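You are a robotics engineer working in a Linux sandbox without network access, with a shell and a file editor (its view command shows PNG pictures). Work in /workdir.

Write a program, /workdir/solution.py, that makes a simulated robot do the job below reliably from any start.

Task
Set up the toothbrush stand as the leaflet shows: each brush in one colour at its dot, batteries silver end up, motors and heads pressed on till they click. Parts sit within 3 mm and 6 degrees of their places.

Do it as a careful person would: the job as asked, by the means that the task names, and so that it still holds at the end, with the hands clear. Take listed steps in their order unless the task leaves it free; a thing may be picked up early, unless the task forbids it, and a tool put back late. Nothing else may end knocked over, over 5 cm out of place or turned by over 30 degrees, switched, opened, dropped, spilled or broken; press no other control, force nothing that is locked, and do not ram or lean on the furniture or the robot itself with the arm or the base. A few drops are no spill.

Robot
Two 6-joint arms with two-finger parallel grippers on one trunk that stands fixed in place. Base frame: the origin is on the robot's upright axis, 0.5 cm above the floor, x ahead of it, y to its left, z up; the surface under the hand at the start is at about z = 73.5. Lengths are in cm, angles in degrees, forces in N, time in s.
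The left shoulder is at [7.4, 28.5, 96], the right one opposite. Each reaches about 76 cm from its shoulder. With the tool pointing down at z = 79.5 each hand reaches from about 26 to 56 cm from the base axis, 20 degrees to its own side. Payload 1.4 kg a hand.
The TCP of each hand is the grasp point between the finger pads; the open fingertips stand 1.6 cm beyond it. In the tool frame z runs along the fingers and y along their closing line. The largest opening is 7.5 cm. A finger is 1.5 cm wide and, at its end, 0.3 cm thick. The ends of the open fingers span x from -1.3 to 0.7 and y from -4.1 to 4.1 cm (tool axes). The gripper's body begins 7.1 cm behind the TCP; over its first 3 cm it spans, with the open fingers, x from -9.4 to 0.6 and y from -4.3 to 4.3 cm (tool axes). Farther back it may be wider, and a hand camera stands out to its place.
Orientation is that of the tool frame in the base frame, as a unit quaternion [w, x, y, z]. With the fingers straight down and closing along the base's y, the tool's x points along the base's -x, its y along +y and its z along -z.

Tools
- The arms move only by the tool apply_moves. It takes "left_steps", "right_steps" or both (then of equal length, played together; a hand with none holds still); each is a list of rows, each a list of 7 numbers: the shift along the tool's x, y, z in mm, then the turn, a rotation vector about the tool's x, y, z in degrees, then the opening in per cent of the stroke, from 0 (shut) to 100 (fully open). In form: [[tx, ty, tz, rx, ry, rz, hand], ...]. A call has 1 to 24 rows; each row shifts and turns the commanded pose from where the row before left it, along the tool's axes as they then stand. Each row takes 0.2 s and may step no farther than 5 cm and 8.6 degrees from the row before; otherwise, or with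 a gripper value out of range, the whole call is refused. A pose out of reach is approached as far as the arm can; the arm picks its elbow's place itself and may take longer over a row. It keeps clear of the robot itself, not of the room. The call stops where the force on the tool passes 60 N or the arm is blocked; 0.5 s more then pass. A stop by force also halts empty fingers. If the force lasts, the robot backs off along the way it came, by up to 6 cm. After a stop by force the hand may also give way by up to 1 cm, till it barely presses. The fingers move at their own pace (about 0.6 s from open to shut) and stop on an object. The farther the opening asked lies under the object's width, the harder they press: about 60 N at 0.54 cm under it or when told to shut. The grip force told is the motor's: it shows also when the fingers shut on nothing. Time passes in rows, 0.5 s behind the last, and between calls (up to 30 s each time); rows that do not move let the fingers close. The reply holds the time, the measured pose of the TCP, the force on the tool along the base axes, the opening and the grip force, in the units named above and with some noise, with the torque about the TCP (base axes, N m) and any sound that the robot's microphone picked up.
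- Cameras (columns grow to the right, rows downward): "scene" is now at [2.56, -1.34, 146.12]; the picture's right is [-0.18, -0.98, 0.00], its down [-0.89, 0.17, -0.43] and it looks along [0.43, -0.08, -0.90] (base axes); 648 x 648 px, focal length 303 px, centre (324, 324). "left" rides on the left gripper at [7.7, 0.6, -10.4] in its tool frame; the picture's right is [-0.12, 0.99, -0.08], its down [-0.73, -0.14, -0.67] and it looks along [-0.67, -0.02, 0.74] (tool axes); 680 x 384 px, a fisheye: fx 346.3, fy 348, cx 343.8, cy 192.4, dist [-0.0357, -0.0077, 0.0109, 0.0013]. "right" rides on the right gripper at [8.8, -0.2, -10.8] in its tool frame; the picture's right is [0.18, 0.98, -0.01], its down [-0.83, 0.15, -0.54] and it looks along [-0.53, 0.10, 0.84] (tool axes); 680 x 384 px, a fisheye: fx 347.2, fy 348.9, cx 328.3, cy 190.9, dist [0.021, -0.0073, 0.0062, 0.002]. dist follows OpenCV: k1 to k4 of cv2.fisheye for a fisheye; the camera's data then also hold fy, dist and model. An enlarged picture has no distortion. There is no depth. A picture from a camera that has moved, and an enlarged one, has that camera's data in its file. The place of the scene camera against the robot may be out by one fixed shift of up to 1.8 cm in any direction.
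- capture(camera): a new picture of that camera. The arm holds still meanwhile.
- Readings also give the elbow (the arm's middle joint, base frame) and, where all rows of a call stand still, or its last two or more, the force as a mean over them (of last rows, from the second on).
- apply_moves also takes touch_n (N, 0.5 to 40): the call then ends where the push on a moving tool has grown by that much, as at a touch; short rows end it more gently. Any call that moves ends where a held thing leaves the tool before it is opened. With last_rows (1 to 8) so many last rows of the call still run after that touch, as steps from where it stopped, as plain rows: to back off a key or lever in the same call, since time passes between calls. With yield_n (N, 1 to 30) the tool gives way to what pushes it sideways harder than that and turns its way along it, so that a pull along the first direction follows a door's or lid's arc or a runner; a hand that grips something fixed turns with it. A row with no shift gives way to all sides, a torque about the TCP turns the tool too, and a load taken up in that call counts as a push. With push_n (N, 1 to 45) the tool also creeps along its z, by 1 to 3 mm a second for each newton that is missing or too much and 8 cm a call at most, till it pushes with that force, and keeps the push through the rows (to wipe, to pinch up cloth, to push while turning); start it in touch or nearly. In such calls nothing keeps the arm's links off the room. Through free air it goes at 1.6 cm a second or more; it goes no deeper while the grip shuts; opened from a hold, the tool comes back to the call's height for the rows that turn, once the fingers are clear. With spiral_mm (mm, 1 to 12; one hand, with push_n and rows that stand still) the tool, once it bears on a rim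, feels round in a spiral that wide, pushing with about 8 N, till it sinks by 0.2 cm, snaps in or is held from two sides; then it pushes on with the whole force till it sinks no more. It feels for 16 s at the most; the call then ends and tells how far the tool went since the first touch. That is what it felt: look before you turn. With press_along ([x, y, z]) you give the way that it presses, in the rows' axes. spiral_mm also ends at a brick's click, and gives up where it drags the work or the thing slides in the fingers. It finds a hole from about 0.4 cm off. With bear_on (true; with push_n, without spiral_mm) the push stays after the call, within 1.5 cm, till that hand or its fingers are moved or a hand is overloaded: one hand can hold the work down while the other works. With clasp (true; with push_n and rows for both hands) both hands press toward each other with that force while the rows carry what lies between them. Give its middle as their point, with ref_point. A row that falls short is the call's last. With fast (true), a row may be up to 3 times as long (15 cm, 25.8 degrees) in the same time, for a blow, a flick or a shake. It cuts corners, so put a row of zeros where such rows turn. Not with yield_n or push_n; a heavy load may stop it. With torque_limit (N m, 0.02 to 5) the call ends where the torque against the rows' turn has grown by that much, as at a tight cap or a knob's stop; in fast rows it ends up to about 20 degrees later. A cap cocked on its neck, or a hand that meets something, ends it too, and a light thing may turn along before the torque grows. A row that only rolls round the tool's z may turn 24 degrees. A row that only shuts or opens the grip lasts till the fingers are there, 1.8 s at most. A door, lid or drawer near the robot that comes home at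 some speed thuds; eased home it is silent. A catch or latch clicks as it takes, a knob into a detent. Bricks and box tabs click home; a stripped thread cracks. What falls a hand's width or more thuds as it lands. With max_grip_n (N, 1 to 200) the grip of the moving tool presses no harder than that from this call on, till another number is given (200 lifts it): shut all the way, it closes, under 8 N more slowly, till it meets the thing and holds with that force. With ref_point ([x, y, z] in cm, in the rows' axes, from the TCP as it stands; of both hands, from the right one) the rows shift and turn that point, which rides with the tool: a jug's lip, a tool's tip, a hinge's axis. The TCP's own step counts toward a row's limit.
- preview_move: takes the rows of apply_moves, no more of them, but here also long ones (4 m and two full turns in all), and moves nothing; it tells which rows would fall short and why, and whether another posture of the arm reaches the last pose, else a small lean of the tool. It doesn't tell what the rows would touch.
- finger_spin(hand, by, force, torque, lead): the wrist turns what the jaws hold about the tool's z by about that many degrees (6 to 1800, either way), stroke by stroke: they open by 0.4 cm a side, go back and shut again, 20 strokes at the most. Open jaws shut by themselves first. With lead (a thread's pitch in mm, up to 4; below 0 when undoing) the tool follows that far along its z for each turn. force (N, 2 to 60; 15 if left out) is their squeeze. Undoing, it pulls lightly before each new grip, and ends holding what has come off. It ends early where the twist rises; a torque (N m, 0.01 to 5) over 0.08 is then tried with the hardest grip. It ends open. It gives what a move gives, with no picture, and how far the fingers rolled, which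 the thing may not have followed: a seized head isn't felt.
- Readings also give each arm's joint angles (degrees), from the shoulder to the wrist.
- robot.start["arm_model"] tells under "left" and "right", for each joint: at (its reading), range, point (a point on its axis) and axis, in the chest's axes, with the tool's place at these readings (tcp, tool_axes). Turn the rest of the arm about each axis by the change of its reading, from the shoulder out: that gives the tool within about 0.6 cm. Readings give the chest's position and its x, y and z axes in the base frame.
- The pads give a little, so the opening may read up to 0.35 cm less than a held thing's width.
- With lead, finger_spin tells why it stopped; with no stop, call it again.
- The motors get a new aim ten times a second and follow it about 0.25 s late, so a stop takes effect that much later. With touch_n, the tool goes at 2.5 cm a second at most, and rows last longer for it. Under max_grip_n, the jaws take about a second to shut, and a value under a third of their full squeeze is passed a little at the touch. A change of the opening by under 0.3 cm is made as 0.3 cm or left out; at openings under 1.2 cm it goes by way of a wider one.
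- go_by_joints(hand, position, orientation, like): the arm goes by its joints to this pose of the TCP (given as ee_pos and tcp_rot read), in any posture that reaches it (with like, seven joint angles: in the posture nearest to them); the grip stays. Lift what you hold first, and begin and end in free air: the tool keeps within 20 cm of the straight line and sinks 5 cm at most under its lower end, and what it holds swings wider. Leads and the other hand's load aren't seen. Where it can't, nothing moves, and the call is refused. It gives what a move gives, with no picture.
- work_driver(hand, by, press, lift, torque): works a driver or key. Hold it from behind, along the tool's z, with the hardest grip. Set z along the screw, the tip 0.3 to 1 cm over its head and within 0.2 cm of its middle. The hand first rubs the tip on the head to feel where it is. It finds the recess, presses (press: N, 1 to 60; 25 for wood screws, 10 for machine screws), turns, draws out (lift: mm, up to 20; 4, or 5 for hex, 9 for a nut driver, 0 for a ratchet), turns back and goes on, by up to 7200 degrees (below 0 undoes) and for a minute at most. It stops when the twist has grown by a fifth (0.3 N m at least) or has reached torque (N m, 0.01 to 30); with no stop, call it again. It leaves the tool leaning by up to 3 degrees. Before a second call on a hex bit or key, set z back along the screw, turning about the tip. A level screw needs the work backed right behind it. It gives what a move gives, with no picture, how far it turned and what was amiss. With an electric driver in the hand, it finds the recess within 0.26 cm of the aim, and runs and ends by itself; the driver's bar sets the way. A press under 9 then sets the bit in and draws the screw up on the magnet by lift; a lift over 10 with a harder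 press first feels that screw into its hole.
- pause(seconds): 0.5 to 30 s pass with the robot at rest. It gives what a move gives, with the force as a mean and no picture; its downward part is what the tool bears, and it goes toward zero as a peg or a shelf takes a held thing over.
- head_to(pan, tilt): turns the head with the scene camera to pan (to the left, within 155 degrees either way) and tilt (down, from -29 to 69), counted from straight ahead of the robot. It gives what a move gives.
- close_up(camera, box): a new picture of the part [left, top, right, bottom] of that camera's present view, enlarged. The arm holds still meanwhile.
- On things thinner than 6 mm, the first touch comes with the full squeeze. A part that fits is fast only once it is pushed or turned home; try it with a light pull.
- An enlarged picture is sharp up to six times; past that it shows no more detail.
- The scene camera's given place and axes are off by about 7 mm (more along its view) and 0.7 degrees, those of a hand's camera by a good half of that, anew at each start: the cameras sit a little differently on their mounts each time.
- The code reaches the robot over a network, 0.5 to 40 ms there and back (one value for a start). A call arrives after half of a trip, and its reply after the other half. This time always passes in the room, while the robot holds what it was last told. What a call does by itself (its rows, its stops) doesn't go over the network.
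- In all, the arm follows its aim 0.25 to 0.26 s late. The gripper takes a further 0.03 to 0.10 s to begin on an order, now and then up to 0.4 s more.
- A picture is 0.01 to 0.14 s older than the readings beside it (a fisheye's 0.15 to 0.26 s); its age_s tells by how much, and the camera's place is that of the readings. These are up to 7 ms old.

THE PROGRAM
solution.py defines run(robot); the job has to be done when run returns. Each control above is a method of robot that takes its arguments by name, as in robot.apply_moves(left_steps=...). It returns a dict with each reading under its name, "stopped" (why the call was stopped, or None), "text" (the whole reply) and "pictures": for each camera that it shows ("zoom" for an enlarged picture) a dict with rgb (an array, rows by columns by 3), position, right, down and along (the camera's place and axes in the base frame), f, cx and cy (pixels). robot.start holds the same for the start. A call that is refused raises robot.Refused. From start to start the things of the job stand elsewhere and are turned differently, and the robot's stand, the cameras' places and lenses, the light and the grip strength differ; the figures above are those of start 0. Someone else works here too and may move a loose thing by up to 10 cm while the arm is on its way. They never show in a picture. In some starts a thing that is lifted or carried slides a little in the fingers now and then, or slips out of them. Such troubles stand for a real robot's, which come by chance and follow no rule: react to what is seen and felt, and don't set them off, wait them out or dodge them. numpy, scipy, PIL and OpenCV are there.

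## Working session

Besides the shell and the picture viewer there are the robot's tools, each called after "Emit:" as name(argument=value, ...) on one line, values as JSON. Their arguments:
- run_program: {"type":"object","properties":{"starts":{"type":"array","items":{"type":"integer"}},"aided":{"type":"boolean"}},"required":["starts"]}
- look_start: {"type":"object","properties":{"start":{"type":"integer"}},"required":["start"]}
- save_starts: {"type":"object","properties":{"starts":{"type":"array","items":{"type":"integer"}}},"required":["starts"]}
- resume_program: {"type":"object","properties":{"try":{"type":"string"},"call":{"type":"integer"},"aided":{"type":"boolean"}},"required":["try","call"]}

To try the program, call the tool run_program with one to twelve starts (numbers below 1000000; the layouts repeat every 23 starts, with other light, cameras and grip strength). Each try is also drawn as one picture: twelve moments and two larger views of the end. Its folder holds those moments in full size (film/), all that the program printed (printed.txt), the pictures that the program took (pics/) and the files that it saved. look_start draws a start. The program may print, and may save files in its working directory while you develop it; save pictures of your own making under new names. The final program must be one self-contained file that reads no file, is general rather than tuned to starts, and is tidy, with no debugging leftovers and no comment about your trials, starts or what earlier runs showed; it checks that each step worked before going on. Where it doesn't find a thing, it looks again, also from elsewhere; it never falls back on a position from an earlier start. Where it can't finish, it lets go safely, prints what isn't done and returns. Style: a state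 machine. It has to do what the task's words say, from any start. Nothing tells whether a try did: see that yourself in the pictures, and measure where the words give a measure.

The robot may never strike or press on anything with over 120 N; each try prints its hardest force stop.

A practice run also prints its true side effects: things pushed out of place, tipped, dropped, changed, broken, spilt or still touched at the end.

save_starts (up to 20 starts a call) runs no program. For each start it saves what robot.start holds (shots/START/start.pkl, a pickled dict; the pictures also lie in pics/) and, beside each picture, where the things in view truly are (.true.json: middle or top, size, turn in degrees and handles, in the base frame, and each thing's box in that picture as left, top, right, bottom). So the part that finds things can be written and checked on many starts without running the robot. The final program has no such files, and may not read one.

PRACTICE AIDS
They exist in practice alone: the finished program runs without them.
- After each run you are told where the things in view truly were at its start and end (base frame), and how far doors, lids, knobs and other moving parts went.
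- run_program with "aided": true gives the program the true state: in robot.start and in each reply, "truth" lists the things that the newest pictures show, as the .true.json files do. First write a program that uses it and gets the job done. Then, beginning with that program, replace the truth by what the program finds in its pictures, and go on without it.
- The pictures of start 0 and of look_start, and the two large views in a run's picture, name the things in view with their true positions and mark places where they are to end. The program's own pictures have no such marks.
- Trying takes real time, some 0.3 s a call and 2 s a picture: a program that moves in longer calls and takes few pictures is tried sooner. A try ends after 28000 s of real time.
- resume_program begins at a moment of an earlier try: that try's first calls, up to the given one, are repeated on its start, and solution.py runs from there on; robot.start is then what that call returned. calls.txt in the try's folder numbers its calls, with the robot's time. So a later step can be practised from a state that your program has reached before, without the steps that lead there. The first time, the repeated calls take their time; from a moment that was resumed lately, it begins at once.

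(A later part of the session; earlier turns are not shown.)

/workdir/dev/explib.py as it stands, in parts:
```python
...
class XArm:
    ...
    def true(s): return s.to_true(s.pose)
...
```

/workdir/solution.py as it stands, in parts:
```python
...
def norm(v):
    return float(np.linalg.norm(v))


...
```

```bash
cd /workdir
cat > dev/t130.py <<'E'
import numpy as np
# stand x,y,z,yaw | beaker | tube+yaw | handles | motors | heads+yaw   (as told after runs 058, 059)
D={
1081:"34.9 -5.9 75.6 -118|40.4 3.7 79.4|29.3 -16.9 80.9 61|37.2 -2.2 78.7 34.4 -7.1 78.7 31.8 -12.1 78.7|37.2 -2.2 84.9 34.4 -7.1 84.9 31.8 -12.1 84.9|37.1 -2.1 90 -119 34.3 -7.1 90 -120 31.6 -12 90 -119",
1082:"46.9 2.2 76.5 -74|44.1 12.5 80.1|50.5 -8.9 81.5 -73|45.9 6.3 79.4 47.5 1.1 79.4 48.9 -4.1 79.4|45.9 6.3 85.3 47.5 1.1 85.3 48.9 -4.1 85.3|45.8 6.3 90.3 -75 47.3 1.1 90.3 -74 48.8 -4.1 90.3 -73",
1083:"38.7 4.9 75.1 108|41.8 -5.2 78.7|34.7 16.1 80.1 112|39.8 .8 78 38 6 78 36.3 11.1 78|39.8 .8 83.9 38 6 83.9 36.3 11.1 83.9|39.9 .9 88.9 109 38.2 6 88.9 109 36.4 11.1 88.9 109",
1084:"43.1 7.9 76.3 98|44.5 -3 80|41.2 19.7 81.5 -83|43.5 3.5 79.3 42.7 9 79.3 41.9 14.5 79.3|43.5 3.5 85.4 42.7 9 85.4 41.9 14.5 85.4|43.6 3.5 90.5 99 42.8 9.1 90.5 100 42.1 14.5 90.5 98",
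1085:"31.1 13.4 75 -99|32.9 23.8 78.6|29.6 1.9 80 82|32 17.6 78 31.2 12.2 78 30.3 6.9 78|32 17.6 83.8 31.2 12.2 83.8 30.3 6.9 83.8|31.8 17.6 88.7 -99 31.1 12.3 88.7 -99 30.1 6.9 88.7 -100",
1086:"37.4 15.4 76.7 -79|35.7 25.6 80.2|39.8 4.2 81.6 -76|36.8 19.6 79.5 37.8 14.4 79.5 38.8 9.1 79.5|36.8 19.6 85.3 37.8 14.4 85.3 38.8 9.1 85.3|36.7 19.6 90.1 -79 37.7 14.3 90.1 -79 38.7 9.1 90.1 -79",
1149:"35.5 20.4 75.4 -37|27 26.9 79|45.1 13.5 80.4 144|32.2 23.2 78.3 36.6 19.9 78.3 41 16.6 78.3|32.2 23.2 84.3 36.6 19.9 84.3 41 16.6 84.3|32.1 23 89.3 -36 36.5 19.8 89.3 -37 40.9 16.5 89.3 -36",
1167:"46.9 -22 75.7 -100|48.9 -11.7 79.3|45.1 -33.6 80.7 79|47.8 -17.9 78.6 46.9 -23.2 78.6 46 -28.5 78.6|47.8 -17.9 84.5 46.9 -23.2 84.5 46 -28.5 84.5|47.7 -17.9 89.4 -100 46.8 -23.2 89.4 -98 45.9 -28.5 89.4 -100",
1087:"44.9 .6 75.6 -89|45.1 12.1 79.5|45.4 -12.1 81.1 93|45.2 5.3 78.8 45.2 -.7 78.8 45.2 -6.5 78.8|45.2 5.3 85.2 45.2 -.7 85.2 45.2 -6.5 85.2|45 5.3 90.5 -90 45.1 -.7 90.5 -90 45.1 -6.5 90.5 -89",
1088:"30.5 5.4 76.6 -85|29.8 16.1 80.2|31.7 -6.2 81.6 95|30.3 9.8 79.5 30.8 4.3 79.5 31.3 -1.1 79.5|30.3 9.8 85.4 30.8 4.3 85.4 31.3 -1.1 85.4|30.2 9.8 90.4 -85 30.6 4.3 90.4 -85 31.2 -1.1 90.4 -85",
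1089:"38.4 -2 76.1 -90|38.8 8.6 79.7|38.5 -13.6 81.1 92|38.7 2.2 79 38.6 -3.2 79 38.5 -8.5 79|38.7 2.2 84.9 38.6 -3.2 84.9 38.5 -8.5 84.9|38.5 2.2 89.8 -91 38.5 -3.2 89.8 -91 38.4 -8.5 89.8 -90",
1090:"31.1 4.9 75.6 -102|33.5 15.2 79.2|29 -6.5 80.6 76|32.2 9 78.5 31.1 3.7 78.5 30.1 -1.5 78.5|32.2 9 84.3 31.1 3.7 84.3 30.1 -1.5 84.3|32.1 9 89.2 -102 31 3.8 89.2 -101 29.9 -1.5 89.2 -101",
1091:"39.2 10.1 75.1 -85|38.4 20.7 78.7|40.4 -1.4 80.1 -85|39 14.4 78 39.5 9 78 40 3.7 78|39 14.4 83.9 39.5 9 83.9 40 3.7 83.9|38.9 14.4 88.8 -84 39.4 9 88.8 -86 39.9 3.6 88.8 -86",
1092:"41.1 -8.2 76.7 -20|31.3 -4.5 80.3|51.9 -11.9 81.7 -20|37.2 -6.6 79.6 42.2 -8.4 79.6 47.2 -10.2 79.6|37.2 -6.6 85.4 42.2 -8.4 85.4 47.2 -10.2 85.4|37.1 -6.7 90.3 -18 42.1 -8.5 90.3 -20 47.2 -10.3 90.3 -20",
1093:"35.5 21 75.1 -67|31.4 31.1 78.8|40.3 10 80.3 -68|33.9 25.1 78.1 36.1 20 78.1 38.3 14.9 78.1|33.9 25.1 84.2 36.1 20 84.2 38.3 14.9 84.2|33.8 25.1 89.3 -67 36 20 89.3 -67 38.2 14.8 89.3 -68",
1094:"45.5 4.6 75.2 -80|43.9 15.5 78.9|47.8 -7.4 80.4 -77|44.9 9 78.2 45.9 3.4 78.2 46.9 -2.1 78.2|44.9 9 84.3 45.9 3.4 84.3 46.9 -2.1 84.3|44.8 9 89.4 -80 45.8 3.4 89.4 -80 46.8 -2.1 89.4 -81"}
X=np.array([-11.62,12.28,-4.8,1,6.8,-4.8,1,6.8,-4.8,1,6.8]); Y=np.r_[[.18]*8,[.04]*3]
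for k,s in D.items():
    st,b,t,h,m,hd=[np.array(x.split(),float) for x in s.split('|')]; hd=hd.reshape(3,4)
    P=np.vstack([b,t[:3],h.reshape(3,3),m.reshape(3,3),hd[:,:3]])-st[:3]
    a=np.radians(st[3]); L=P[:,:2]@np.array([[np.cos(a),-np.sin(a)],[np.sin(a),np.cos(a)]])
    sc=L[:,0]@X/(X@X); e=np.hypot(L[:,0]-sc*X,L[:,1]-sc*Y)
    print(k,'worst offset %.1f mm'%(10*e.max()),'tube %+.0f'%((t[3]-st[3]+90)%180-90),'heads',(hd[:,3]-st[3]).astype(int),'heights/scale',np.round(P[[0,1,2,5,8],2]/sc,1),'spread',np.ptp(P[2:,2].reshape(3,3),axis=1).max().round(1))
E
python3 dev/t130.py; grep -n -i -E "trial|start [0-9]|earlier run|debug|truth|pickle|open\(|TODO|layout" solution.py; grep -n "^import\|^from\|print(" solution.py
```

```text
1081 worst offset 4.0 mm tube -1 heads [-1 -2 -1] heights/scale [ 3.9  5.4  3.2  9.5 14.7] spread 0.0
1082 worst offset 3.0 mm tube +1 heads [-1  0  1] heights/scale [ 3.8  5.3  3.1  9.4 14.7] spread 0.0
1083 worst offset 4.0 mm tube +4 heads [1 1 1] heights/scale [ 3.8  5.3  3.1  9.3 14.6] spread 0.0
1084 worst offset 2.8 mm tube -1 heads [1 2 0] heights/scale [ 3.8  5.4  3.1  9.5 14.8] spread 0.0
1085 worst offset 3.0 mm tube +1 heads [ 0  0 -1] heights/scale [ 3.9  5.4  3.2  9.4 14.7] spread 0.0
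1086 worst offset 3.6 mm tube +3 heads [0 0 0] heights/scale [ 3.8  5.3  3.   9.4 14.6] spread 0.0
1149 worst offset 3.4 mm tube +1 heads [1 0 1] heights/scale [ 3.8  5.3  3.1  9.4 14.7] spread 0.0
1167 worst offset 3.6 mm tube -1 heads [0 2 0] heights/scale [ 3.9  5.4  3.1  9.4 14.7] spread 0.0
1087 worst offset 4.1 mm tube +2 heads [-1 -1  0] heights/scale [ 3.8  5.4  3.1  9.4 14.6] spread 0.0
1088 worst offset 2.4 mm tube +0 heads [0 0 0] heights/scale [ 3.8  5.3  3.1  9.3 14.6] spread 0.0
1089 worst offset 3.2 mm tube +2 heads [-1 -1  0] heights/scale [ 3.9  5.4  3.1  9.5 14.7] spread 0.0
1090 worst offset 2.6 mm tube -2 heads [0 1 1] heights/scale [ 3.9  5.4  3.1  9.4 14.6] spread 0.0
1091 worst offset 2.2 mm tube +0 heads [ 1 -1 -1] heights/scale [ 3.9  5.4  3.1  9.4 14.7] spread 0.0
1092 worst offset 2.3 mm tube +0 heads [2 0 0] heights/scale [ 3.9  5.4  3.2  9.5 14.8] spread 0.0
1093 worst offset 2.9 mm tube -1 heads [ 0  0 -1] heights/scale [ 3.8  5.4  3.1  9.5 14.7] spread 0.0
1094 worst offset 3.7 mm tube +3 heads [ 0  0 -1] heights/scale [ 3.8  5.3  3.1  9.3 14.5] spread 0.0
2625:        todo = next(filter(None, ([p for p in parts if p.kind in step and p.state != "home"] for step in STEPS)), [])
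2626:        todo.sort(key=lambda p: (len(p.failures) // 2, not (self.leg and p is self.leg.part)))
2632:        elif not todo:
2637:            leg = next(filter(None, itertools.chain(map(self.plan, todo), map(self.clear_way, todo))), None)
2638:        if not leg and any(p.state == "missing" and p.sought < 3 for p in todo):
8:import contextlib
9:import copy
10:import itertools
11:import math
12:import re
13:from dataclasses import dataclass
14:from enum import Enum, auto
16:import cv2
17:import numpy as np
18:from scipy.linalg import block_diag
19:from scipy.sparse.csgraph import dijkstra
20:from scipy.spatial import ConvexHull
21:from scipy.spatial.transform import Rotation
2327:                print(f"{self.state.name.lower()}: {trouble}")
2940:        print("Not done: " + ", ".join(left) if left else "The stand is set up.")
```

```bash
cd /workdir && sed -n 1,40p solution.py; sed -n 2240,2640p solution.py
```

```text
"""Sets up the toothbrush stand: handles, batteries, motors and heads, then the tube and the beaker.

The hands' cameras survey the table, and the stand serves to calibrate both arms. Each part is then moved in
one or more legs: it is taken, and either set down to be taken anew or guided into its place while the other
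hand watches. Things are located by fitting the outlines of their models to the pictures. Job, at the end of
the file, is the state machine. Lengths are in cm and poses are 4 x 4 matrices in the base frame.
"""
import contextlib
import copy
import itertools
import math
import re
from dataclasses import dataclass
from enum import Enum, auto

import cv2
import numpy as np
from scipy.linalg import block_diag
from scipy.sparse.csgraph import dijkstra
from scipy.spatial import ConvexHull
from scipy.spatial.transform import Rotation

UP = np.array([0.0, 0.0, 1.0])
DEG = math.pi / 180


# ---------------------------------------------------------------- geometry

def unit(v):
    v = np.asarray(v, float)
    return v / np.maximum(np.linalg.norm(v, axis=-1, keepdims=True), 1e-12)


def norm(v):
    return float(np.linalg.norm(v))


def angle_between(a, b):
    return math.acos(float(np.clip(unit(a) @ unit(b), -1, 1)))

        if found[-1][0] > (0.68 if len(tries) > 3 else 0.6) or count < 40:
            break
    share, view.pose = max(found, key=lambda f: f[0])
    return 0 if view.pose is given else share


def track_base(view, base, others):
    """Shifts a view so that it shows one part on the stand just where it is; the parts have some play there."""
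    given = view.pose
    fit = Fit().loosen(view, leeway(0.1, 0.002)).watch([view], [base], [b for b in others if b is not base])
    good, count = fit.solve(narrowing(view, view.focus, 0.2, 3)).support[id(base)]
    if good < max(70, 0.6 * count):
        view.pose, view.error = given, 0.2


# ----------------------------------------------------------------- the job

SWEEP = ((38, 9, 97, -58, 15), (40, 8, 101, -30, 22), (40, 8, 96, 60, 20), (28, 18, 101, 0, 5), (30, 30, 98, -10, 3),
         (40, 28, 98, 40, 22), (40, 28, 96, 75, 20), (40, 28, 96, 105, 20), REST)
SEARCH_SPOTS = np.array([*itertools.product((20, 42, 64), range(-50, 51, 25)),      # in front of the robot
                         *itertools.product((15, 40), (-75, 75)), (0, -58), (0, 58)])    # and beside it

# Where a part that met the rim is tried next: so far the way that sight is least sure, and so far across.
FEELING = ((0, 0), (0, 0), (0.1, 0), (-0.1, 0), (0.25, 0), (-0.25, 0), (0.05, 0.1), (-0.05, -0.1))
TWIST = 7               # degrees
OVERSHOOT = 0.28        # the share of a small step that the play in the joints adds to it
MOST_TROUBLES = 30
MOST_LEGS = 20          # with one part
MOST_DARING = 4
MOST_INSPECTIONS = 6
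BARELY_SEEN, FAIRLY_SEEN, WELL_SEEN = 0.4, 0.57, 0.72     # shares of a part's edges
HARDEST_PRESS = 54
LIGHT_GRIP = 6          # till a head is lifted; a firm one would wedge it against the holder
HAND_ROOM = 12          # no wall is closer than this to a part as it is laid out


def outlooks(arm, point, reaches, leans, asides=(0,), tilt=28):
    """True postures from which the hand's camera has the point in the open part of its view."""
    course, lean, reach, aside = (g.ravel() for g in np.meshgrid(np.arange(-180, 180, 15), leans, reaches, asides))
    R = leaning(course * DEG, lean * DEG)
    ray = (about(1, -tilt * DEG) @ about(0, aside * DEG))[..., 2]
    T = frame(R, point - (R @ (arm.mount[:3, 3] + reach[:, None] * ray)[..., None])[..., 0])
    q, room = arm.kin.inverse(T)
    return q[(room > 6 * DEG) & (np.abs(q[:, 0]) < 100 * DEG)]


class State(Enum):
    SURVEY = auto()
    CALIBRATE = auto()
    FIND = auto()
    CHOOSE = auto()
    SEARCH = auto()
    APPROACH = auto()
    GRASP = auto()
    CARRY = auto()
    SET_DOWN = auto()
    ALIGN = auto()
    INSERT = auto()
    TURN = auto()
    PRESS = auto()
    RELEASE = auto()
    CHECK = auto()
    RECOVER = auto()
    INSPECT = auto()
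    FINISH = auto()
    DONE = auto()


class Job:
    """The state machine: each state is a method that returns the next state."""

    def __init__(self, robot):
        self.robot, self.state = robot, State.SURVEY
        self.arms = [Arm(robot, side) for side in ("left", "right")]
        self.arms[0].other, self.arms[1].other = self.arms[::-1]
        self.views, self.world, self.leg = [], None, None
        self.troubles = self.inspections = 0
        self.misfits = 0        # how often the part that is held couldn't be made out in the fingers
        self.busy = False       # whether a leg is under way
        self.inspected = False  # whether nothing has been touched since the last inspection
        self.lookers = []       # the working hand, and the other one while it watches

    def run(self):
        while self.state is not State.DONE:
            try:
                self.state = getattr(self, self.state.name.lower())()
            except (Trouble, ValueError, self.robot.Refused) as trouble:    # a fit that breaks down is a ValueError
                print(f"{self.state.name.lower()}: {trouble}")
                self.troubles += 1
                self.state = State.RECOVER if self.troubles < MOST_TROUBLES + 4 else State.FINISH

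    # What the states share.

    def travel(self, arm, goals, space=None):
        """Takes an arm to the first of some postures that it finds a free way to. Tells whether there was one."""
        space = space or self.world.space(arm.other)
        for goal in goals[:6]:
            if np.abs(goal - arm.posture).max() < 1.5 * DEG:
                return True
            path = space.route(arm, goal)
            if path is not None:
                arm.follow(path, space.paces(arm, path), 3)
                arm.anchor()
                return True
        return False

    def park(self, arm, space=None):
        if not self.travel(arm, [arm.rest], space):
            self.travel(arm.other, [arm.other.rest], space)
            self.travel(arm, [arm.rest], space)

    def hover(self, arm, T, height):
        """Takes an arm to about that height over a pose, with the elbow bent if it can."""
        goals = [self.above(arm, T, h) for h in (height, height + 3, height - 0.7, height - 1.5)]
        goals.sort(key=lambda q: -min(q[2] - arm.kin.bend, 18 * DEG))
        if not self.travel(arm, goals):
            self.park(arm.other)
            if not self.travel(arm, goals):
                self.leg.part.failures.append(T)
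                raise Trouble("there is no free way for the arm")

    @contextlib.contextmanager
    def in_view(self, arm, point):
        """Draws a hand back or tips it for a while, if its camera can't see a point otherwise."""
        T, posture, drawn = arm.pose, arm.posture, False
        if not arm.sees(T, point):
            back, tip = np.array(sorted(itertools.product(range(7), range(6)), key=sum)).T
            poses = shifted(T, np.outer(2 * back, unit(T[:3, 0] * [1, 1, 0]))) @ frame(about(1, 6 * DEG * tip))
            q, room = arm.kin.inverse(poses)
            free = (room > 4 * DEG) & (self.world.space(arm.other).clearance(arm, q, *arm.bulk) > 1.5)
            drawn = self.travel(arm, q[free & arm.sees(poses, point - 1.5 * UP)])
        yield
        if drawn:
            self.travel(arm, [posture])

    def spot(self, arm, part):
        """Lets a hand that hovers over a loose part see just where it is."""
        with self.in_view(arm, part.point(0.4 * part.kind.length * UP)):
            if not track_loose(arm.look(part.middle, part.kind.length + 6), part, self.bodies(part)):
                raise part.lost()

    def above(self, arm, T, height):
        """The posture as nearly that far above a pose as the arm can rise."""
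        q, room = arm.kin.inverse(raised(T, np.linspace(height, 0, 12)))
        return q[np.argmax(room > min(2.5 * DEG, room.max() - 1e-6))]

    def lower_load(self, arm):
        """Takes a held part straight down, as far as there is room."""
        if arm.held:
            q = arm.kin.inverse(raised(arm.pose, -np.arange(0, 40, 0.3)))[0]
            room = self.world.space(arm.other).clearance(arm, q, *arm.bulk)
            arm.follow(q[:1 + np.argmax(room < 0)], 0.3)

    def let_go(self, arm):
        if arm.held:
            arm.held.state, arm.held = "loose", None
            arm.grip(arm.opening + 1.5)

    def bodies(self, but=None):
        return [self.world.stand, *self.world.standing(but), *self.world.leaflet]

    def sight(self, arm, point, size, reach, but=None):
        """Lets a hand look at a point and take its bearings from the stand, and from the parts on it but one.
        Returns the view if that showed it."""
        world, view, socket = self.world, arm.look(point, size), but.socket if but else self.leg.socket
        if socket is None:
            view.error = view.error if arm is self.leg.arm else 0.3
            return view
        mounted = [p for p in world.standing(but) if p.state != "loose"]
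        others = [p for p in world.parts if p.state != "missing"]
        given = view.pose
        share = track_stand(view, world.stand, mounted, [p for p in others if p not in mounted], reach)
        pushed = arm.model(view.joints, view.slack) @ inv(view.tool) @ world.stand.pose
        moved = norm(difference(pushed, world.stand.pose) * [1, 1, 0, 0, 0, 15]) > 2.5
        if moved and share > 0.68:
            world.move_stand(pushed)
            arm.local = arm.other.local = np.eye(4)
            raise Trouble("the stand has been moved")
        if moved or not share:
            view.pose, view.error = given, 0.3
        bases = [p for p in world.column(socket) if p is not but and p.kind is not BATTERY]
        if bases and reach < 1:
            track_base(view, bases[-1], [world.stand, *others])
        arm.relocate(view.tool)
        return view if view.error < 0.3 or reach < 1 else None

    def post_watch(self, arm, probes, screens, postures=()):
        """Sends a hand to where it sees some points from another side than the other hand, which goes through postures."""
        space, point = self.world.space(arm.other), probes.mean(0)
        for posture in postures:
            space.arm(arm.other, posture)
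        T = arm.other.kin.forward(postures[0]) if postures else arm.other.pose
        q = outlooks(arm, point, (24, 32, 42, 54, 68), range(-10, 71, 16), (-25, 0, 25))
        q = q[space.clearance(arm, q, arm.gap) > 2.5]
        lines = (arm.kin.forward(q) @ arm.mount)[:, :3, 3] - point
        away, screens = np.linalg.norm(lines, axis=1), [arm.other.body(T), *screens]
        seen = np.mean([cast(screens, probe, unit(point + lines - probe))[0] > away for probe in probes], axis=0)
        across = np.abs(np.cross(unit(lines), unit((point - (T @ arm.other.mount)[:3, 3]) * [1, 1, 0]))[:, 2])
        merit = seen ** 2 * (across + 0.2) / (1 + away / 80) - 0.03 * np.abs(q - arm.posture).sum(1)
        merit += 0.3 * bool(self.leg.pecks) * np.minimum(np.abs(q - arm.posture).sum(1), 1)
        if self.travel(arm, q[np.argsort(-merit)], space) and self.sight(arm, point - 3 * UP, 30, 1.5):
            self.lookers.append(arm)

    def overlook(self, part):
        """Has one of the hands that look see a part on the stand from above, which shows best how it is turned."""
        top = self.world.summit(part.socket)
        for arm in self.lookers:
            q = np.vstack([arm.posture, outlooks(arm, top, (17, 22, 28), range(-30, 31, 10), (-15, 0, 15))])
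            steep = unit((arm.kin.forward(q) @ arm.mount)[:, :3, 3] - top)[:, 2] > math.sin(60 * DEG)
            if steep[0]:
                return
            q = q[steep & (self.world.space(arm.other).clearance(arm, q, arm.gap) > 2.5)]
            if self.travel(arm, q[np.argsort(np.abs(q - arm.posture).sum(1))]):
                self.sight(arm, top - 6 * UP, 30, 1.5, part)
                return

    def widest_gap(self, arm, T, width):
        """The opening that leaves the fingers the most room, on their way down to a pose, from all things."""
        space = self.world.space(arm.other, but=self.leg.part)
        q = np.array([self.above(arm, T, h) for h in (0, 1.5, 3, HOVER)])
        gaps = np.minimum(width + np.arange(0.8, 3.3, 0.4), FULL_OPENING)
        rooms = []
        for gap in gaps:
            solids, floor = space.clearances(arm, q, gap)
            rooms.append(min((gap - width) / 2, solids.min() + 0.05 * gap, 3 * floor.min() + 0.4) + 0.01 * gap)
        return gaps[np.argmax(rooms)]

    def home_pose(self):
        return frame(self.leg.goal[:3, :3], self.world.home(self.leg.part, self.leg.socket)[:3, 3])

    def mouth(self):
        return self.home_pose()[:3, 3] + self.leg.part.scale * self.leg.part.kind.entry * UP

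    def can_press(self, T):
        return self.leg.part.kind.tight and wrist_lever(self.leg.arm, T, self.leg.goal[:3, 3]) < LONGEST_LEVER

    def watch_held(self):
        """Sees how the part sits in the fingers, together with its place if that is on the stand."""
        leg = self.leg
        arm, part, length = leg.arm, leg.part, leg.part.kind.length
        views = [self.sight(looker, part.point(0.25 * length * UP), max(length + 4, 11), 0.3) for looker in self.lookers]
        if arm.empty or not track_held(views, leg.pinch, self.bodies(part)):
            self.misfits += 1
            raise Trouble(f"the {part} isn't in the fingers as it should be")
        spread = np.linalg.inv(sum(trust(view, part.pose[:3, 3]) for view in views))
        leg.unsure = np.r_[np.linalg.eigh(spread[:2, :2])[1][:, 1], 0]

    def try_anew(self, state):
        """Counts a try at getting the part in. A round part gets a twist, to the side where there is more room."""
        leg, arm = self.leg, self.leg.arm
        leg.pecks += 1
        if leg.pecks == len(FEELING):
            raise Trouble(f"the {leg.part} doesn't go in")
        if not leg.part.kind.period:
            goals = leg.goal @ frame(about(2, np.radians([TWIST, -TWIST])))
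            q, room = arm.kin.inverse(goals @ inv(arm.hold))
            room = np.minimum(room / (8 * DEG), self.world.space().clearance(arm, q, arm.opening + 1))
            leg.goal = goals[room.argmax()] if room.max() > 0.2 else leg.goal
        return state

    def judge(self, part, spin, least):
        """Sets and returns the state of a part at its place by what the hands see.
        It may be turned by spin, and it is gone unless at least some share of its edges show."""
        world, kind, home, before = self.world, part.kind, self.world.home(part, part.socket), part.pose
        if kind is TUBE and part.state != "missing":
            self.overlook(part)
        views = [self.sight(arm, apply(home, 0.4 * kind.length * UP), kind.length + 9, 0.6, part) for arm in self.lookers]
        share = track_placed(views, part, home, self.bodies(part))
        off = world.off_home(part)
        askew = norm(off[3:5]) > 7 * DEG or off[2] > kind.tight + 0.6
        if share < least:
            part.pose = before
            part.lost()
        elif share < FAIRLY_SEEN or askew and part.clicked and share < WELL_SEEN:
            part.state, part.pose = ("home", home) if part.clicked else (part.state, before)
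        elif askew:
            part.state, part.socket, part.clicked = "loose", None, False
        elif abs(off[5]) > spin or kind.tight and not part.clicked and (part.presses < 2 or off[2] > 0.15):
            part.state = "placed"
        else:
            part.state, part.pose = "home", home
        return part.state

    def plan(self, part):
        """The next leg for a part, or None."""
        if part.state == "missing" or part.legs >= MOST_LEGS or self.troubles >= MOST_TROUBLES:
            return None
        planner = Planner(self.world, part, self.arms, self.leg)
        return planner.amend() if part.state == "placed" else planner.homeward()

    def clear_way(self, part):
        """A leg that takes away a neighbour which keeps the hands from a part, or None."""
        loose = [p for p in self.world.standing(part) if p.state == "loose"] if part.state == "loose" else []
        for neighbour in sorted(loose, key=lambda p: norm(p.middle - part.middle))[:3]:
            neighbour.state = "missing"
            helps = self.plan(part)
            neighbour.state = "loose"
            leg = helps and Planner(self.world, neighbour, self.arms, self.leg).aside(part.middle)
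            if leg:
                return leg
        return None

    def count_parts(self, views):
        world = self.world
        wanted = [p for p in world.parts if p.state == "missing"]
        census(views, wanted, world.standing(), world.stand, world.leaflet, [arm.kin.base for arm in self.arms])
        world.holder += [p.middle for p in wanted if p.kind is HEAD and p.state == "loose" and p.upright]
        if not self.leg:    # the parts are still as they were laid out
            marks = np.array([*(p.middle for p in world.standing()), *world.stand.point(corners(30, 9.5, 0))])
            world.marks = marks[:, :2]
            world.walls.widen(marks, HAND_ROOM)

    def swept_walls(self, turns):
        """The walls as far as the survey has shown them to be away."""
        walls = Walls(turns)
        for arm, spot in itertools.product(self.arms, SWEEP):
            centres, radii = arm.balls(arm.side_posture(*spot)[None], FULL_OPENING)
            walls.widen(centres[0], radii + FAR)
        return walls

    # The states.

    def survey(self):
        """Each hand in turn photographs its half of the table from a safe height."""
        self.views = []
        for arm in self.arms:
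            arm.follow([arm.rest])
            arm.anchor()
        for arm in self.arms:
            for spot in SWEEP:
                arm.follow([arm.side_posture(*spot)], still=3)
                self.views.append(arm.look())
            fix_mount(arm, self.views[-len(SWEEP):])
        return State.CALIBRATE

    def calibrate(self):
        """Finds the stand, and learns from views of it how far each arm is from where it reads."""
        stand = max((find_stand(v) for v in self.views), key=lambda found: found[0])[1]
        if stand is None:
            raise Trouble("the stand isn't to be seen")
        calibration = Calibration(self.arms, stand)
        for reach in (45, 20):
            calibration.sightings.clear()
            for view in self.views:
                view.remodel()
                calibration.add(view, reach)
            calibration.solve()
        walls = self.swept_walls(np.arange(-45, 46, 15) * DEG)
        for arm in self.arms:
            space = Space(TABLE + 15, walls, arm.other)
            q = outlooks(arm, stand.point(3 * UP), (26, 32, 38, 46, 56), range(-20, 56, 12), (-25, 0, 25))
            q = q[space.clearance(arm, q, FULL_OPENING) > 2.5]
            for _ in range(3):
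                used = [s[1] for s in calibration.sightings if s[0] is arm] + [arm.joints]
                novelty = np.linalg.norm((q[:, None] - used) * [2, 1.5, 1, 1, 1, 0.6], axis=2).min(1)
                with contextlib.suppress(Trouble):
                    if self.travel(arm, q[np.argsort(-novelty)], space):
                        calibration.add(arm.look(stand.point(3 * UP), 36), 30)
            self.park(arm, space)
        calibration.solve()
        self.world = World(stand, walls)
        return State.FIND

    def find(self):
        """Finds the leaflet and the parts in the pictures of the survey."""
        world = self.world
        for view in self.views:
            view.remodel()
        world.leaflet = find_leaflet(self.views, world.stand)
        for sheet in world.leaflet:     # it stands about square to the room
            world.walls = self.swept_walls(bearing(sheet.pose[:3, 0]) + np.radians([-14, 0, 14]))
            world.walls.widen(sheet.point(corners(0, 1, LEAFLET_SLANT)), FAR)
        self.count_parts(self.views)
        self.views = []
        return State.CHOOSE

    def choose(self):
        """Plans the next leg, in the leaflet's order."""
        self.busy, parts = False, self.world.parts
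        held = next((p for p in parts if p.state == "held"), None)
        for arm in self.arms:
            if "pop" in arm.heard and not held:
                arm.heard.remove("pop")
                self.world.doubt_clicks()
                return State.INSPECT
        todo = next(filter(None, ([p for p in parts if p.kind in step and p.state != "home"] for step in STEPS)), [])
        todo.sort(key=lambda p: (len(p.failures) // 2, not (self.leg and p is self.leg.part)))
        if self.world.stand_lost:
            return State.SEARCH
        if held:
            hopeful = self.leg.pecks < len(FEELING) and self.misfits < 2
            leg = hopeful and self.plan(held) or Planner(self.world, held, self.arms, self.leg).aside()
        elif not todo:
            return State.FINISH if self.inspected or self.inspections >= MOST_INSPECTIONS else State.INSPECT
        elif any(p.state == "missing" and not p.sought for p in parts):
            return State.SEARCH
        else:
            leg = next(filter(None, itertools.chain(map(self.plan, todo), map(self.clear_way, todo))), None)
        if not leg and any(p.state == "missing" and p.sought < 3 for p in todo):
            return State.SEARCH
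        if not leg:
```

```bash
cd /workdir && sed -n 2640,2946p solution.py
```

```text
        if not leg:
            self.world.walls.daring += 1
            return State.CHOOSE if self.world.walls.daring <= MOST_DARING else State.FINISH
        self.leg, self.busy = leg, True
        leg.part.legs += 1
        return State.CARRY if held else State.APPROACH

    def search(self):
        """Looks for the missing things: where they were last seen, and then all over the table."""
        world, views, chance = self.world, [], np.random.default_rng(self.troubles)
        missing = [p for p in world.parts if p.state == "missing"]
        last = [world.stand.pose[:2, 3]] * 2 * world.stand_lost + [p.middle[:2] for p in missing if p.pose is not None]
        grid = list(SEARCH_SPOTS + chance.uniform(-5, 5, SEARCH_SPOTS.shape))
        grid.sort(key=lambda spot: min(norm(spot - p) for p in last or [world.stand.pose[:2, 3]]))
        for part in missing:
            part.sought += 1
        spots = 2 * last + grid
        while spots and len(views) < 36:
            point = np.r_[spots.pop(0), world.table]
            arm = self.arms[int(point[1] < 0)]
            arm = arm.other if arm.held else arm
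            self.park(arm.other)
            space = world.space(arm.other)
            q = outlooks(arm, point, (30, 36, 44, 54), range(-20, 45, 12), (-20, 0, 20), 32)
            solids, floor = space.clearances(arm, q, FULL_OPENING)
            lines = (arm.kin.forward(q) @ arm.mount)[:, :3, 3] - point
            novelty = np.linalg.norm(lines[:, None] + point - [point, *(v.eye for v in views)], axis=2).min(1)
            merit = (np.minimum(novelty, 18) + 15 * unit(lines)[:, 2] - 0.3 * np.linalg.norm(lines, axis=1)
                     - 6 * space.hides(point + 3 * UP, point + lines)
                     + chance.uniform(0, 2 * max([p.sought for p in missing] + [1]), len(q)))
            order = [i for i in np.argsort(-merit) if solids[i] > 2.5 and floor[i] > TALLEST + 1]
            if self.travel(arm, q[order], space):
                arm.grip(FULL_OPENING)
                arm.local = np.eye(4)
                views.append(arm.look(point))
                if world.stand_lost:
                    world.refind_stand(views[-1])
                if len(views) > 1:
                    self.count_parts(views)
                    hints = [p.middle for p in missing if p.state == "missing" and p.pose is not None]
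                    spots[:0] = [hint[:2] for hint in hints if not looked_over(views, hint)][:1]
            if not world.stand_lost and all(p.state != "missing" for p in missing):
                break
        world.stand_lost = False
        for part in missing:
            world.settle(part)
        handled = any(p.state != "loose" and p.legs for p in missing)
        return State.INSPECT if handled and not self.leg.arm.held else State.CHOOSE

    def approach(self):
        """Takes the hand over the part, and sees that it is still there."""
        leg = self.leg
        arm, part, before = leg.arm, leg.part, leg.part.pose
        self.park(arm.other)
        self.lookers = [arm]
        if part.state == "loose":
            arm.local = np.eye(4)
        arm.gap = self.widest_gap(arm, leg.start, leg.span)
        self.hover(arm, leg.start, HOVER + 2)
        if part.state == "placed":
            with self.in_view(arm, part.pose[:3, 3]):
                self.sight(arm, part.pose[:3, 3], 24, 1.0)
                if part.clicked and self.judge(part, 3.5 * DEG, 0) != "placed":
                    return State.CHOOSE
        else:
            self.spot(arm, part)
        moved = difference(part.pose, before)
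        q, gap = arm.kin.inverse(leg.start[None])[0], min(leg.width + 1, FULL_OPENING)
        cramped = self.world.space(but=part).clearances(arm, q, gap)[0][0] < 0
        return State.CHOOSE if cramped or norm(moved[:3]) > 1.2 or norm(moved[3:]) > 12 * DEG else State.GRASP

    def grasp(self):
        """Lowers the open fingers around the part, centres them by sight and shuts them."""
        leg = self.leg
        arm, part = leg.arm, leg.part
        grip, self.inspected, self.misfits = apply(leg.grasp, leg.pinch), False, 0
        arm.gap = self.widest_gap(arm, leg.start, leg.span)
        clear = apply(part.pose, part.skin())[:, 2].max() + 0.6 - apply(leg.start, FINGERTIPS)[2]
        if arm.gap < leg.span + 2.6 and clear > HOVER:      # the tips have a tall part to pass, with little to spare
            over = self.above(arm, leg.start, clear)
            arm.follow([over], 0.35, 3)
            arm.poise(leg.pinch, np.r_[apply(arm.kin.forward(over), leg.pinch)[:2], apply(arm.pose, leg.pinch)[2]], 0.15)
        arm.follow([self.above(arm, leg.start, h) for h in (HOVER, 3.5, 2, 0.7)], 0.35, 3)
        for attempt in range(4):
            arm.poise(leg.pinch, apply(part.pose, grip), 0.12)
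            arm.dip(leg.pinch, apply(part.pose, grip), 0.25)
            if part.state == "placed":
                self.sight(arm, part.middle, part.kind.length + 4, 0.4)
            elif not track_loose(arm.look(part.middle, part.kind.length + 4), part, self.bodies(part), 0.9):
                raise part.lost()
            miss = apply(inv(arm.pose) @ part.pose, grip) - leg.pinch
            if np.abs(miss).max() < 0.28 + 0.05 * attempt:
                break
        else:
            raise Trouble(f"the fingers don't get around the {part}")
        arm.poise(leg.pinch, apply(part.pose, grip), 0.1)
        arm.dip(leg.pinch, apply(part.pose, grip), 0.4)
        arm.grip(leg.span + 0.6)
        arm.grip(0, LIGHT_GRIP if part.kind is HEAD else part.kind.squeeze)
        if arm.empty and part.state == "placed" and part.failures:
            raise part.lost()
        if arm.empty or not leg.width - 0.7 < arm.opening < leg.width + 0.35:
            raise Trouble(f"the fingers didn't get the {part}")
        planned, seen = inv(leg.grasp), inv(arm.pose) @ part.pose
        R = turn_onto(planned[:3, 2], seen[:3, 2] * [1, 0, 1]) @ planned[:3, :3]
        arm.held, arm.hold = part, frame(R, apply(seen, grip) * [1, 0, 1] - R @ grip)
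        arm.heard -= CLICKS
        if part.state == "loose":
            part.state = "held"
            arm.follow([self.above(arm, arm.pose, h) for h in (1.5, 3)], 0.5, 0)
        if part.kind is HEAD:
            arm.grip(0, part.kind.squeeze)
        return State.CARRY if part.state == "held" else State.TURN

    def carry(self):
        """Takes the part over its place, and sees how it sits in the fingers."""
        leg = self.leg
        arm, part, before = leg.arm, leg.part, leg.arm.hold
        self.lookers = [arm]
        if not leg.pecks:
            self.park(arm.other)
        self.hover(arm, leg.goal @ inv(arm.hold), 3.0 if leg.socket is None else part.kind.entry - part.kind.drop + 3.0)
        if leg.socket is None:
            arm.local = arm.other.local = np.eye(4)
            if self.misfits >= 2:
                return State.SET_DOWN
        elif not self.sight(arm, leg.goal[:3, 3], 30, 1.2):
            with self.in_view(arm, self.mouth() - 3.5 * UP):
                if not self.sight(arm, leg.goal[:3, 3], 30, 1.2):
                    self.world.stand_lost = True
                    raise Trouble("the stand isn't where it was")
        postures = [self.above(arm, leg.goal @ inv(arm.hold), height) for height in (0, HOVER + 3)]
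        if leg.socket is not None and self.can_press(leg.goal @ inv(arm.hold)):
            postures += [postures[0] + force * arm.give(postures[0], leg.goal[:3, 3]) for force in (30, 60)]
        point = leg.goal[:3, 3] + 3 * UP if leg.socket is None else self.mouth()
        self.post_watch(arm.other, point + corners(1.2, 1.2, 1.6) + 0.1 * UP,
                        [b for b in self.bodies() if b not in self.world.column(leg.socket)], postures)
        self.watch_held()
        slip = difference(arm.hold, before)
        fold = arm.joints_for(frame(leg.goal[:3, :3], point) @ inv(arm.hold))[2] - arm.kin.bend
        stretched = leg.socket is not None and fold < 23 * DEG
        if norm(slip[3:]) > 8 * DEG or stretched and (norm(slip[:3]) > 0.25 or not leg.revised):
            return State.CHOOSE
        return State.SET_DOWN if leg.socket is None else State.ALIGN

    def set_down(self):
        arm = self.leg.arm
        arm.line(shifted(self.leg.goal, 1.5 * UP) @ inv(arm.hold), 0.5, 0)
        arm.line(shifted(self.leg.goal, -0.8 * UP) @ inv(arm.hold), 0.15)
        return State.RELEASE

    def align(self):
        """Poises the part's foot just over the mouth of its place, by sight."""
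        leg = self.leg
        arm, mouth = leg.arm, self.mouth()
        q = arm.kin.inverse(frame(leg.goal[:3, :3], mouth) @ inv(arm.hold))[0]
        q[1] += 0.8 / arm.kin.jacobian(q, mouth)[2, 1]
        arm.line(arm.kin.forward(q), 0.25, 3)
        away = leg.unsure * np.sign(leg.unsure @ [1, 0.1, 0])
        feel = np.dot(FEELING[leg.pecks], [away, np.cross(UP, away)])
        miss = np.zeros(2)
        for attempt in range(5):
            if leg.part.pose[2, 3] < mouth[2] + 0.3:
                arm.dip(arm.hold[:3, 3], mouth + 0.7 * UP, 0.3)
            arm.poise(arm.hold[:3, 3], mouth + feel + np.r_[OVERSHOOT * miss, 0], 0.04)
            self.watch_held()
            miss = arm.landing(arm.hold[:3, 3], mouth + feel)[1]
            if norm(miss) < 0.055 + 0.015 * attempt:
                break
        return State.INSERT if norm(miss) < 0.3 else self.try_anew(State.CARRY)

    def insert(self):
        """Lowers the part into its place, or lifts it again if it meets the rim."""
        leg = self.leg
        arm, part, kind = leg.arm, leg.part, leg.part.kind
        for _ in range(3):
            free = arm.dip(arm.hold[:3, 3], self.mouth() - min(0.7, kind.entry - kind.tight + 0.15) * UP, 0.25)
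            self.watch_held()
            off = part.pose[:3, 3] - self.mouth()
            if off[2] < -0.22 or not free:
                break
        if off[2] > -0.22 or norm(off[:2]) > 0.5:
            arm.dip(arm.hold[:3, 3], self.mouth() + 0.7 * UP, 0.3)
            return self.try_anew(State.CARRY if leg.pecks % 3 == 1 or norm(off[:2]) > 0.5 else State.ALIGN)
        end = shifted(self.home_pose(), (part.scale * kind.drop or kind.tight - 0.45) * UP)
        if part.pose[2, 3] > end[2, 3] + (0.2 if free else 0.7):
            arm.line(end @ inv(arm.hold), 0.15)
        if part.pose[2, 3] > self.home_pose()[2, 3] + kind.drop + kind.tight + 0.7:
            arm.line(frame(leg.goal[:3, :3], self.mouth() + UP) @ inv(arm.hold), 0.15)
            return self.try_anew(State.CARRY)
        return State.PRESS if self.can_press(arm.pose) else State.RELEASE

    def turn(self):
        """Turns a part that is at its place until it faces as the leaflet shows."""
        arm, part = self.leg.arm, self.leg.part
        for _ in range(3 if part.kind.period else 0):
            self.watch_held()
            spin = self.world.off_home(part)[5]
            if abs(spin) < 2 * DEG:
                break
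            arm.line(nudged(part.pose, np.r_[0, 0, 0, -spin * UP]) @ inv(arm.hold), 0.3, 3)
        return State.PRESS if part.kind.tight and not part.clicked else State.RELEASE

    def press(self):
        """Presses the part straight down, harder and harder, till it clicks."""
        arm, part = self.leg.arm, self.leg.part
        part.state, part.socket, per_newton = "placed", self.leg.socket, arm.give(arm.posture, part.pose[:3, 3])
        rest, start = arm.joints + arm.lead(per_newton) * [0, 1, 1, 0, 0, 0], part.pose
        for force in range(4, HARDEST_PRESS + 12, 4):
            arm.play([rest + f * per_newton for f in (force - 2, force)], 1)
            gone = part.pose[:3, 3] - start[:3, 3]
            if arm.heard_click or arm.force[2] > HARDEST_PRESS - 2 or norm(gone) > part.kind.tight + 1.5 + 0.03 * force:
                break
        part.presses += 1
        return State.RELEASE

    def release(self):
        """Eases the arm, opens the fingers and lifts them clear."""
        leg = self.leg
        arm, part, strain = leg.arm, leg.part, leg.arm.strain
        part.clicked, arm.held = part.clicked or arm.heard_click, None
        part.state, part.socket = "loose" if leg.socket is None else "placed", leg.socket
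        for share in (0.25, 0) if np.abs(strain).max() > 4 * DEG else (0,):
            arm.play([arm.joints + s * arm.strain for s in np.linspace(1, share, 5)[1:]], 1)
        if leg.socket is None:
            arm.grip(leg.width + 0.4)   # a part that wobbles comes to rest between the fingers
        arm.grip(self.widest_gap(arm, arm.pose, leg.width))
        arm.follow([self.above(arm, arm.pose, h) for h in np.linspace(1, HOVER + 1, 5)], 0.4, 3)
        return State.CHECK

    def check(self):
        """Sees where the part has come to rest."""
        leg = self.leg
        arm, part = leg.arm, leg.part
        if leg.socket is None:
            part.pose = shifted(leg.goal, (part.pose - leg.goal)[:3, 3] * [1, 1, 0])
            self.spot(arm, part)
            return State.CHOOSE
        state = self.judge(part, 3.5 * DEG, 0 if part.clicked else FAIRLY_SEEN)
        if state != "home" and (state != "placed" or part.presses or not part.kind.tight):
            raise Trouble(f"the {part} isn't home yet")
        self.world.walls.daring = 0
        return State.CHOOSE

    def recover(self):
        """Frees the hands after a trouble, and notes what was being tried."""
        crowded = [arm for arm in self.arms if "other arm" in arm.reply["text"]]
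        for arm in self.arms:
            if self.world and "blocked" in (arm.reply.get("stopped") or ""):
                centres, radii = arm.balls(arm.posture[None], arm.opening)
                self.world.walls.narrow(centres[0], radii)
            if arm.adrift:
                arm.anchor()
            if arm in crowded:
                arm.retrace()
        if self.world is None:
            return State.SURVEY if self.troubles < 5 else State.FINISH
        if self.busy:
            leg = self.leg
            arm, part = leg.arm, leg.part
            part.failures.append(arm.pose)
            if arm in crowded:
                self.travel(arm.other, [arm.other.rest])
            arm.play([], 5)
            dropped = arm.held and arm.empty
            over_place = leg.socket is not None and norm((part.pose - leg.goal)[:2, 3]) < 2
            if arm.held and (part.state == "placed" or dropped and over_place):
                return State.RELEASE
            if dropped:
                part.lost()
            if part.state != "held" and (arm.held or not arm.gap):
                arm.held = None
                arm.grip(arm.opening + 1.5)
            arm.follow([self.above(arm, arm.pose, h) for h in (1.5, 3, HOVER)], 0.4)
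            arm.anchor()
        return State.CHOOSE

    def inspect(self):
        """Looks once more at what is on top of each socket: work on one part may have upset its neighbour,
        and a part that was lost may be there after all."""
        world, sockets = self.world, range(len(RINGS))
        self.inspections, self.lookers = self.inspections + 1, []
        self.park(self.leg.arm)
        for arm in (self.leg.arm.other, self.leg.arm):
            self.post_watch(arm, np.array([world.summit(socket) + 0.3 * UP for socket in sockets]), self.bodies())
        for socket in sockets if self.lookers else ():
            lost = [p for p in world.parts if p.state == "missing" and p.legs and socket in world.sockets_for(p)]
            for part in reversed(world.column(socket) + lost[:1]):
                part.socket, least = socket, {"home": BARELY_SEEN, "placed": FAIRLY_SEEN, "missing": WELL_SEEN}[part.state]
                if self.judge(part, 4 * DEG, least) != "missing":
                    break
        self.inspected = True
        return State.CHOOSE

    def finish(self):
        """Lets go of anything that is still held, takes the hands away and reports."""
        for step, arm in itertools.product((self.lower_load, self.let_go, self.park), self.arms if self.world else ()):
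            with contextlib.suppress(Trouble, ValueError, self.robot.Refused):
                step(arm)
        left = [str(p) for p in self.world.parts if p.state != "home"] if self.world else ["everything"]
        print("Not done: " + ", ".join(left) if left else "The stand is set up.")
        return State.DONE


def run(robot):
    Job(robot).run()
```

```bash
cd /workdir && cmp solution.py dev/final_058.py && echo same && grep -n -A8 "^RINGS" solution.py; grep -n "RING_\|DOTS\|DOT_" solution.py | head; cat >> dev/t130.py <<'E'
print()
names='beaker tube hB hR hG mB mR mG dB dR dG'.split(); R=[]
for k,s in D.items():
    st,b,t,h,m,hd=[np.array(x.split(),float) for x in s.split('|')]; hd=hd.reshape(3,4)
    P=np.vstack([b,t[:3],h.reshape(3,3),m.reshape(3,3),hd[:,:3]])-st[:3]
    a=np.radians(st[3]); L=P[:,:2]@np.array([[np.cos(a),-np.sin(a)],[np.sin(a),np.cos(a)]])
    sc=(L[1,0]-L[0,0])/23.9; R.append(L/sc)
R=np.array(R)
for n,r in zip(names,R.transpose(1,0,2)): print(n,'mean',r.mean(0).round(2),'sd',r.std(0).round(2),'max dev mm',(10*np.linalg.norm(r-r.mean(0),axis=1).max()).round(1))
E
python3 dev/t130.py | tail -12; ls start0/pics shots/0/pics; python3 -c "
import json;d=json.load(open('shots/0/pics/000_scene.true.json'))
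print(json.dumps(d)[:1500])"
```

```text
same
658:RINGS = [(x, 1.422, 1.975, 4.19) for x in SOCKET_X] + [(BEAKER_X, 2.518, 3.09, 2.765), (TUBE_X, 1.58, 2.074, 2.98)]
659-HOLDER_TOP = 0.8
660-TABLE = 73.5    # about where the table is; the stand tells it exactly
661-
662-
663-def corners(length, width, height):
664-    return np.array(list(itertools.product((-length / 2, length / 2), (-width / 2, width / 2), (0, height))))
665-
666-
657:BEAKER_X, TUBE_X, ROW_Y, DOT_Y, PLATE_TOP = -11.475, 12.146, 0.217, -3.278, 1.6
670:    dots = [Lathe([(0.8, 0, c), (0, 0, c)], frame(p=[x, DOT_Y, PLATE_TOP + 0.08])) for x, c in zip(SOCKET_X, colours)]
1438:            pose = frame(about(2, bearing(b - a)), a) @ frame(p=-scale * np.array([SOCKET_X[i], DOT_Y, PLATE_TOP]))

beaker mean [-11.37   0.23] sd [0.06 0.1 ] max dev mm 2.1
tube mean [12.53  0.25] sd [0.06 0.08] max dev mm 1.8
hB mean [-4.58  0.23] sd [0.06 0.06] max dev mm 1.6
hR mean [1.25 0.24] sd [0.05 0.05] max dev mm 1.4
hG mean [7.03 0.24] sd [0.04 0.07] max dev mm 1.5
mB mean [-4.58  0.23] sd [0.06 0.06] max dev mm 1.6
mR mean [1.25 0.24] sd [0.05 0.05] max dev mm 1.4
mG mean [7.03 0.24] sd [0.04 0.07] max dev mm 1.5
dB mean [-4.58  0.09] sd [0.07 0.04] max dev mm 1.4
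dR mean [1.24 0.11] sd [0.06 0.05] max dev mm 1.5
dG mean [7.04 0.1 ] sd [0.04 0.07] max dev mm 1.9
shots/0/pics:
000_left.json
000_left.png
000_left.true.json
000_right.json
000_right.png
000_right.true.json
000_scene.json
000_scene.png
000_scene.true.json

start0/pics:
000_left.json
000_left.png
000_right.json
000_right.png
000_scene.json
000_scene.png
{"time_s": 0.0, "things": [{"name": "toothbrush stand", "centre": [34.9, -6.0, 75.6], "size": [29.8, 9.4, 4.2], "yaw": -118.0, "tilt": 0, "foot_top_z": [73.5, 77.7], "box": [266, 299, 380, 362]}, {"name": "blue brush handle", "centre": [47.5, 28.9, 77.1], "size": [2.7, 2.7, 7.2], "yaw": 120.0, "tilt": 0, "foot_top_z": [73.5, 80.7], "box": [168, 293, 189, 314]}, {"name": "battery", "centre": [38.3, -50.2, 76.0], "size": [1.4, 1.4, 5.0], "yaw": -131.0, "tilt": 0, "foot_top_z": [73.5, 78.5], "box": [473, 280, 487, 294]}, {"name": "red brush handle", "centre": [42.7, -8.7, 77.1], "size": [2.7, 2.7, 7.2], "yaw": 112.0, "tilt": 0, "foot_top_z": [73.5, 80.7], "box": [319, 285, 330, 307]}, {"name": "battery", "centre": [18.4, -17.0, 76.0], "size": [1.4, 1.4, 5.0], "yaw": 155.0, "tilt": 0, "foot_top_z": [73.5, 78.5]}, {"name": "green brush handle", "centre": [52.9, 5.7, 77.1], "size": [2.7, 2.7, 7.2], "yaw": -2.0, "tilt": 0, "foot_top_z": [73.5, 80.7]}, {"name": "battery", "centre": [47.4, -22.7, 76.0], "size": [1.4, 1.4, 5.0], "yaw": 65.0, "tilt": 0, "foot_top_z": [73.5, 78.5], "box": [368, 268, 375, 282]}, {"name": "yellow rinsing beaker", "centre": [22.0, -39.4, 77.8], "size": [5.7, 5.7, 8.5], "yaw": -69.0, "tilt": 0, "foot_top_z": [73.5, 82.1], "box": [451, 329, 489, 362]}, {"name": "teal toothpaste tube", "centre": [43.9, -16.6, 79.3], "size": [4.6, 3.2, 11.5], "yaw": 63.0, "tilt": 0, "foot_top_z": [73.5, 85.0], "box": [346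, 267, 365, 299]}, {"name": "blue brush motor", "centre":
```

```bash
cd /workdir && ls runs/059_start1087/pics | tail -40; ls runs/059_start1087/film; tail -5 runs/059_start1087/calls.txt | cut -c1-200; cat dev/mont.py
```

```text
964_zoom.json
964_zoom.png
965_zoom.json
965_zoom.png
969_zoom.json
969_zoom.png
970_zoom.json
970_zoom.png
972_zoom.json
972_zoom.png
973_zoom.json
973_zoom.png
975_zoom.json
975_zoom.png
976_zoom.json
976_zoom.png
978_zoom.json
978_zoom.png
979_zoom.json
979_zoom.png
984_zoom.json
984_zoom.png
985_zoom.json
985_zoom.png
990_zoom.json
990_zoom.png
993_zoom.json
993_zoom.png
994_zoom.json
994_zoom.png
995_zoom.json
995_zoom.png
996_zoom.json
996_zoom.png
997_zoom.json
997_zoom.png
998_zoom.json
998_zoom.png
999_zoom.json
999_zoom.png
00_0s.png
01_40s.png
02_87s.png
03_149s.png
04_248s.png
05_343s.png
06_479s.png
07_665s.png
08_866s.png
09_1070s.png
10_1249s.png
11_1459s.png
949 1449.0 s close_up
950 1453.7 s apply_moves
951 1454.4 s go_by_joints
952 1458.5 s apply_moves
953 1459.3 s go_by_joints
import sys,cv2,numpy as np
def mont(files,out,cols=3,w=None):
    t=[cv2.imread(f) if isinstance(f,str) else f for f in files]
    if w: t=[cv2.resize(i,(w,int(i.shape[0]*w/i.shape[1])),interpolation=cv2.INTER_AREA) for i in t]
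    H=max(i.shape[0] for i in t);W=max(i.shape[1] for i in t)
    t=[cv2.copyMakeBorder(i,0,H-i.shape[0],0,W-i.shape[1],0) for i in t]
    while len(t)%cols: t.append(t[0]*0)
    cv2.imwrite(out,np.vstack([np.hstack(t[i:i+cols]) for i in range(0,len(t),cols)]))
if __name__=='__main__':
    mont(sys.argv[3:],'/workdir/dev/a.png',int(sys.argv[1]),int(sys.argv[2]))
```

```bash
cd /workdir && f=""; for r in 059_start1087 058_start1083 058_start1081; do f="$f $(ls runs/$r/pics/*_zoom.png | sort -t/ -k4 -n | tail -16 | awk 'NR==3||NR==4||NR==13||NR==16')"; done; echo $f; python3 dev/mont.py 4 400 $f
```

```text
runs/059_start1087/pics/985_zoom.png runs/059_start1087/pics/990_zoom.png runs/059_start1087/pics/1001_zoom.png runs/059_start1087/pics/1007_zoom.png runs/058_start1083/pics/1098_zoom.png runs/058_start1083/pics/1104_zoom.png runs/058_start1083/pics/1115_zoom.png runs/058_start1083/pics/1122_zoom.png runs/058_start1081/pics/991_zoom.png runs/058_start1081/pics/996_zoom.png runs/058_start1081/pics/1007_zoom.png runs/058_start1081/pics/1012_zoom.png
```

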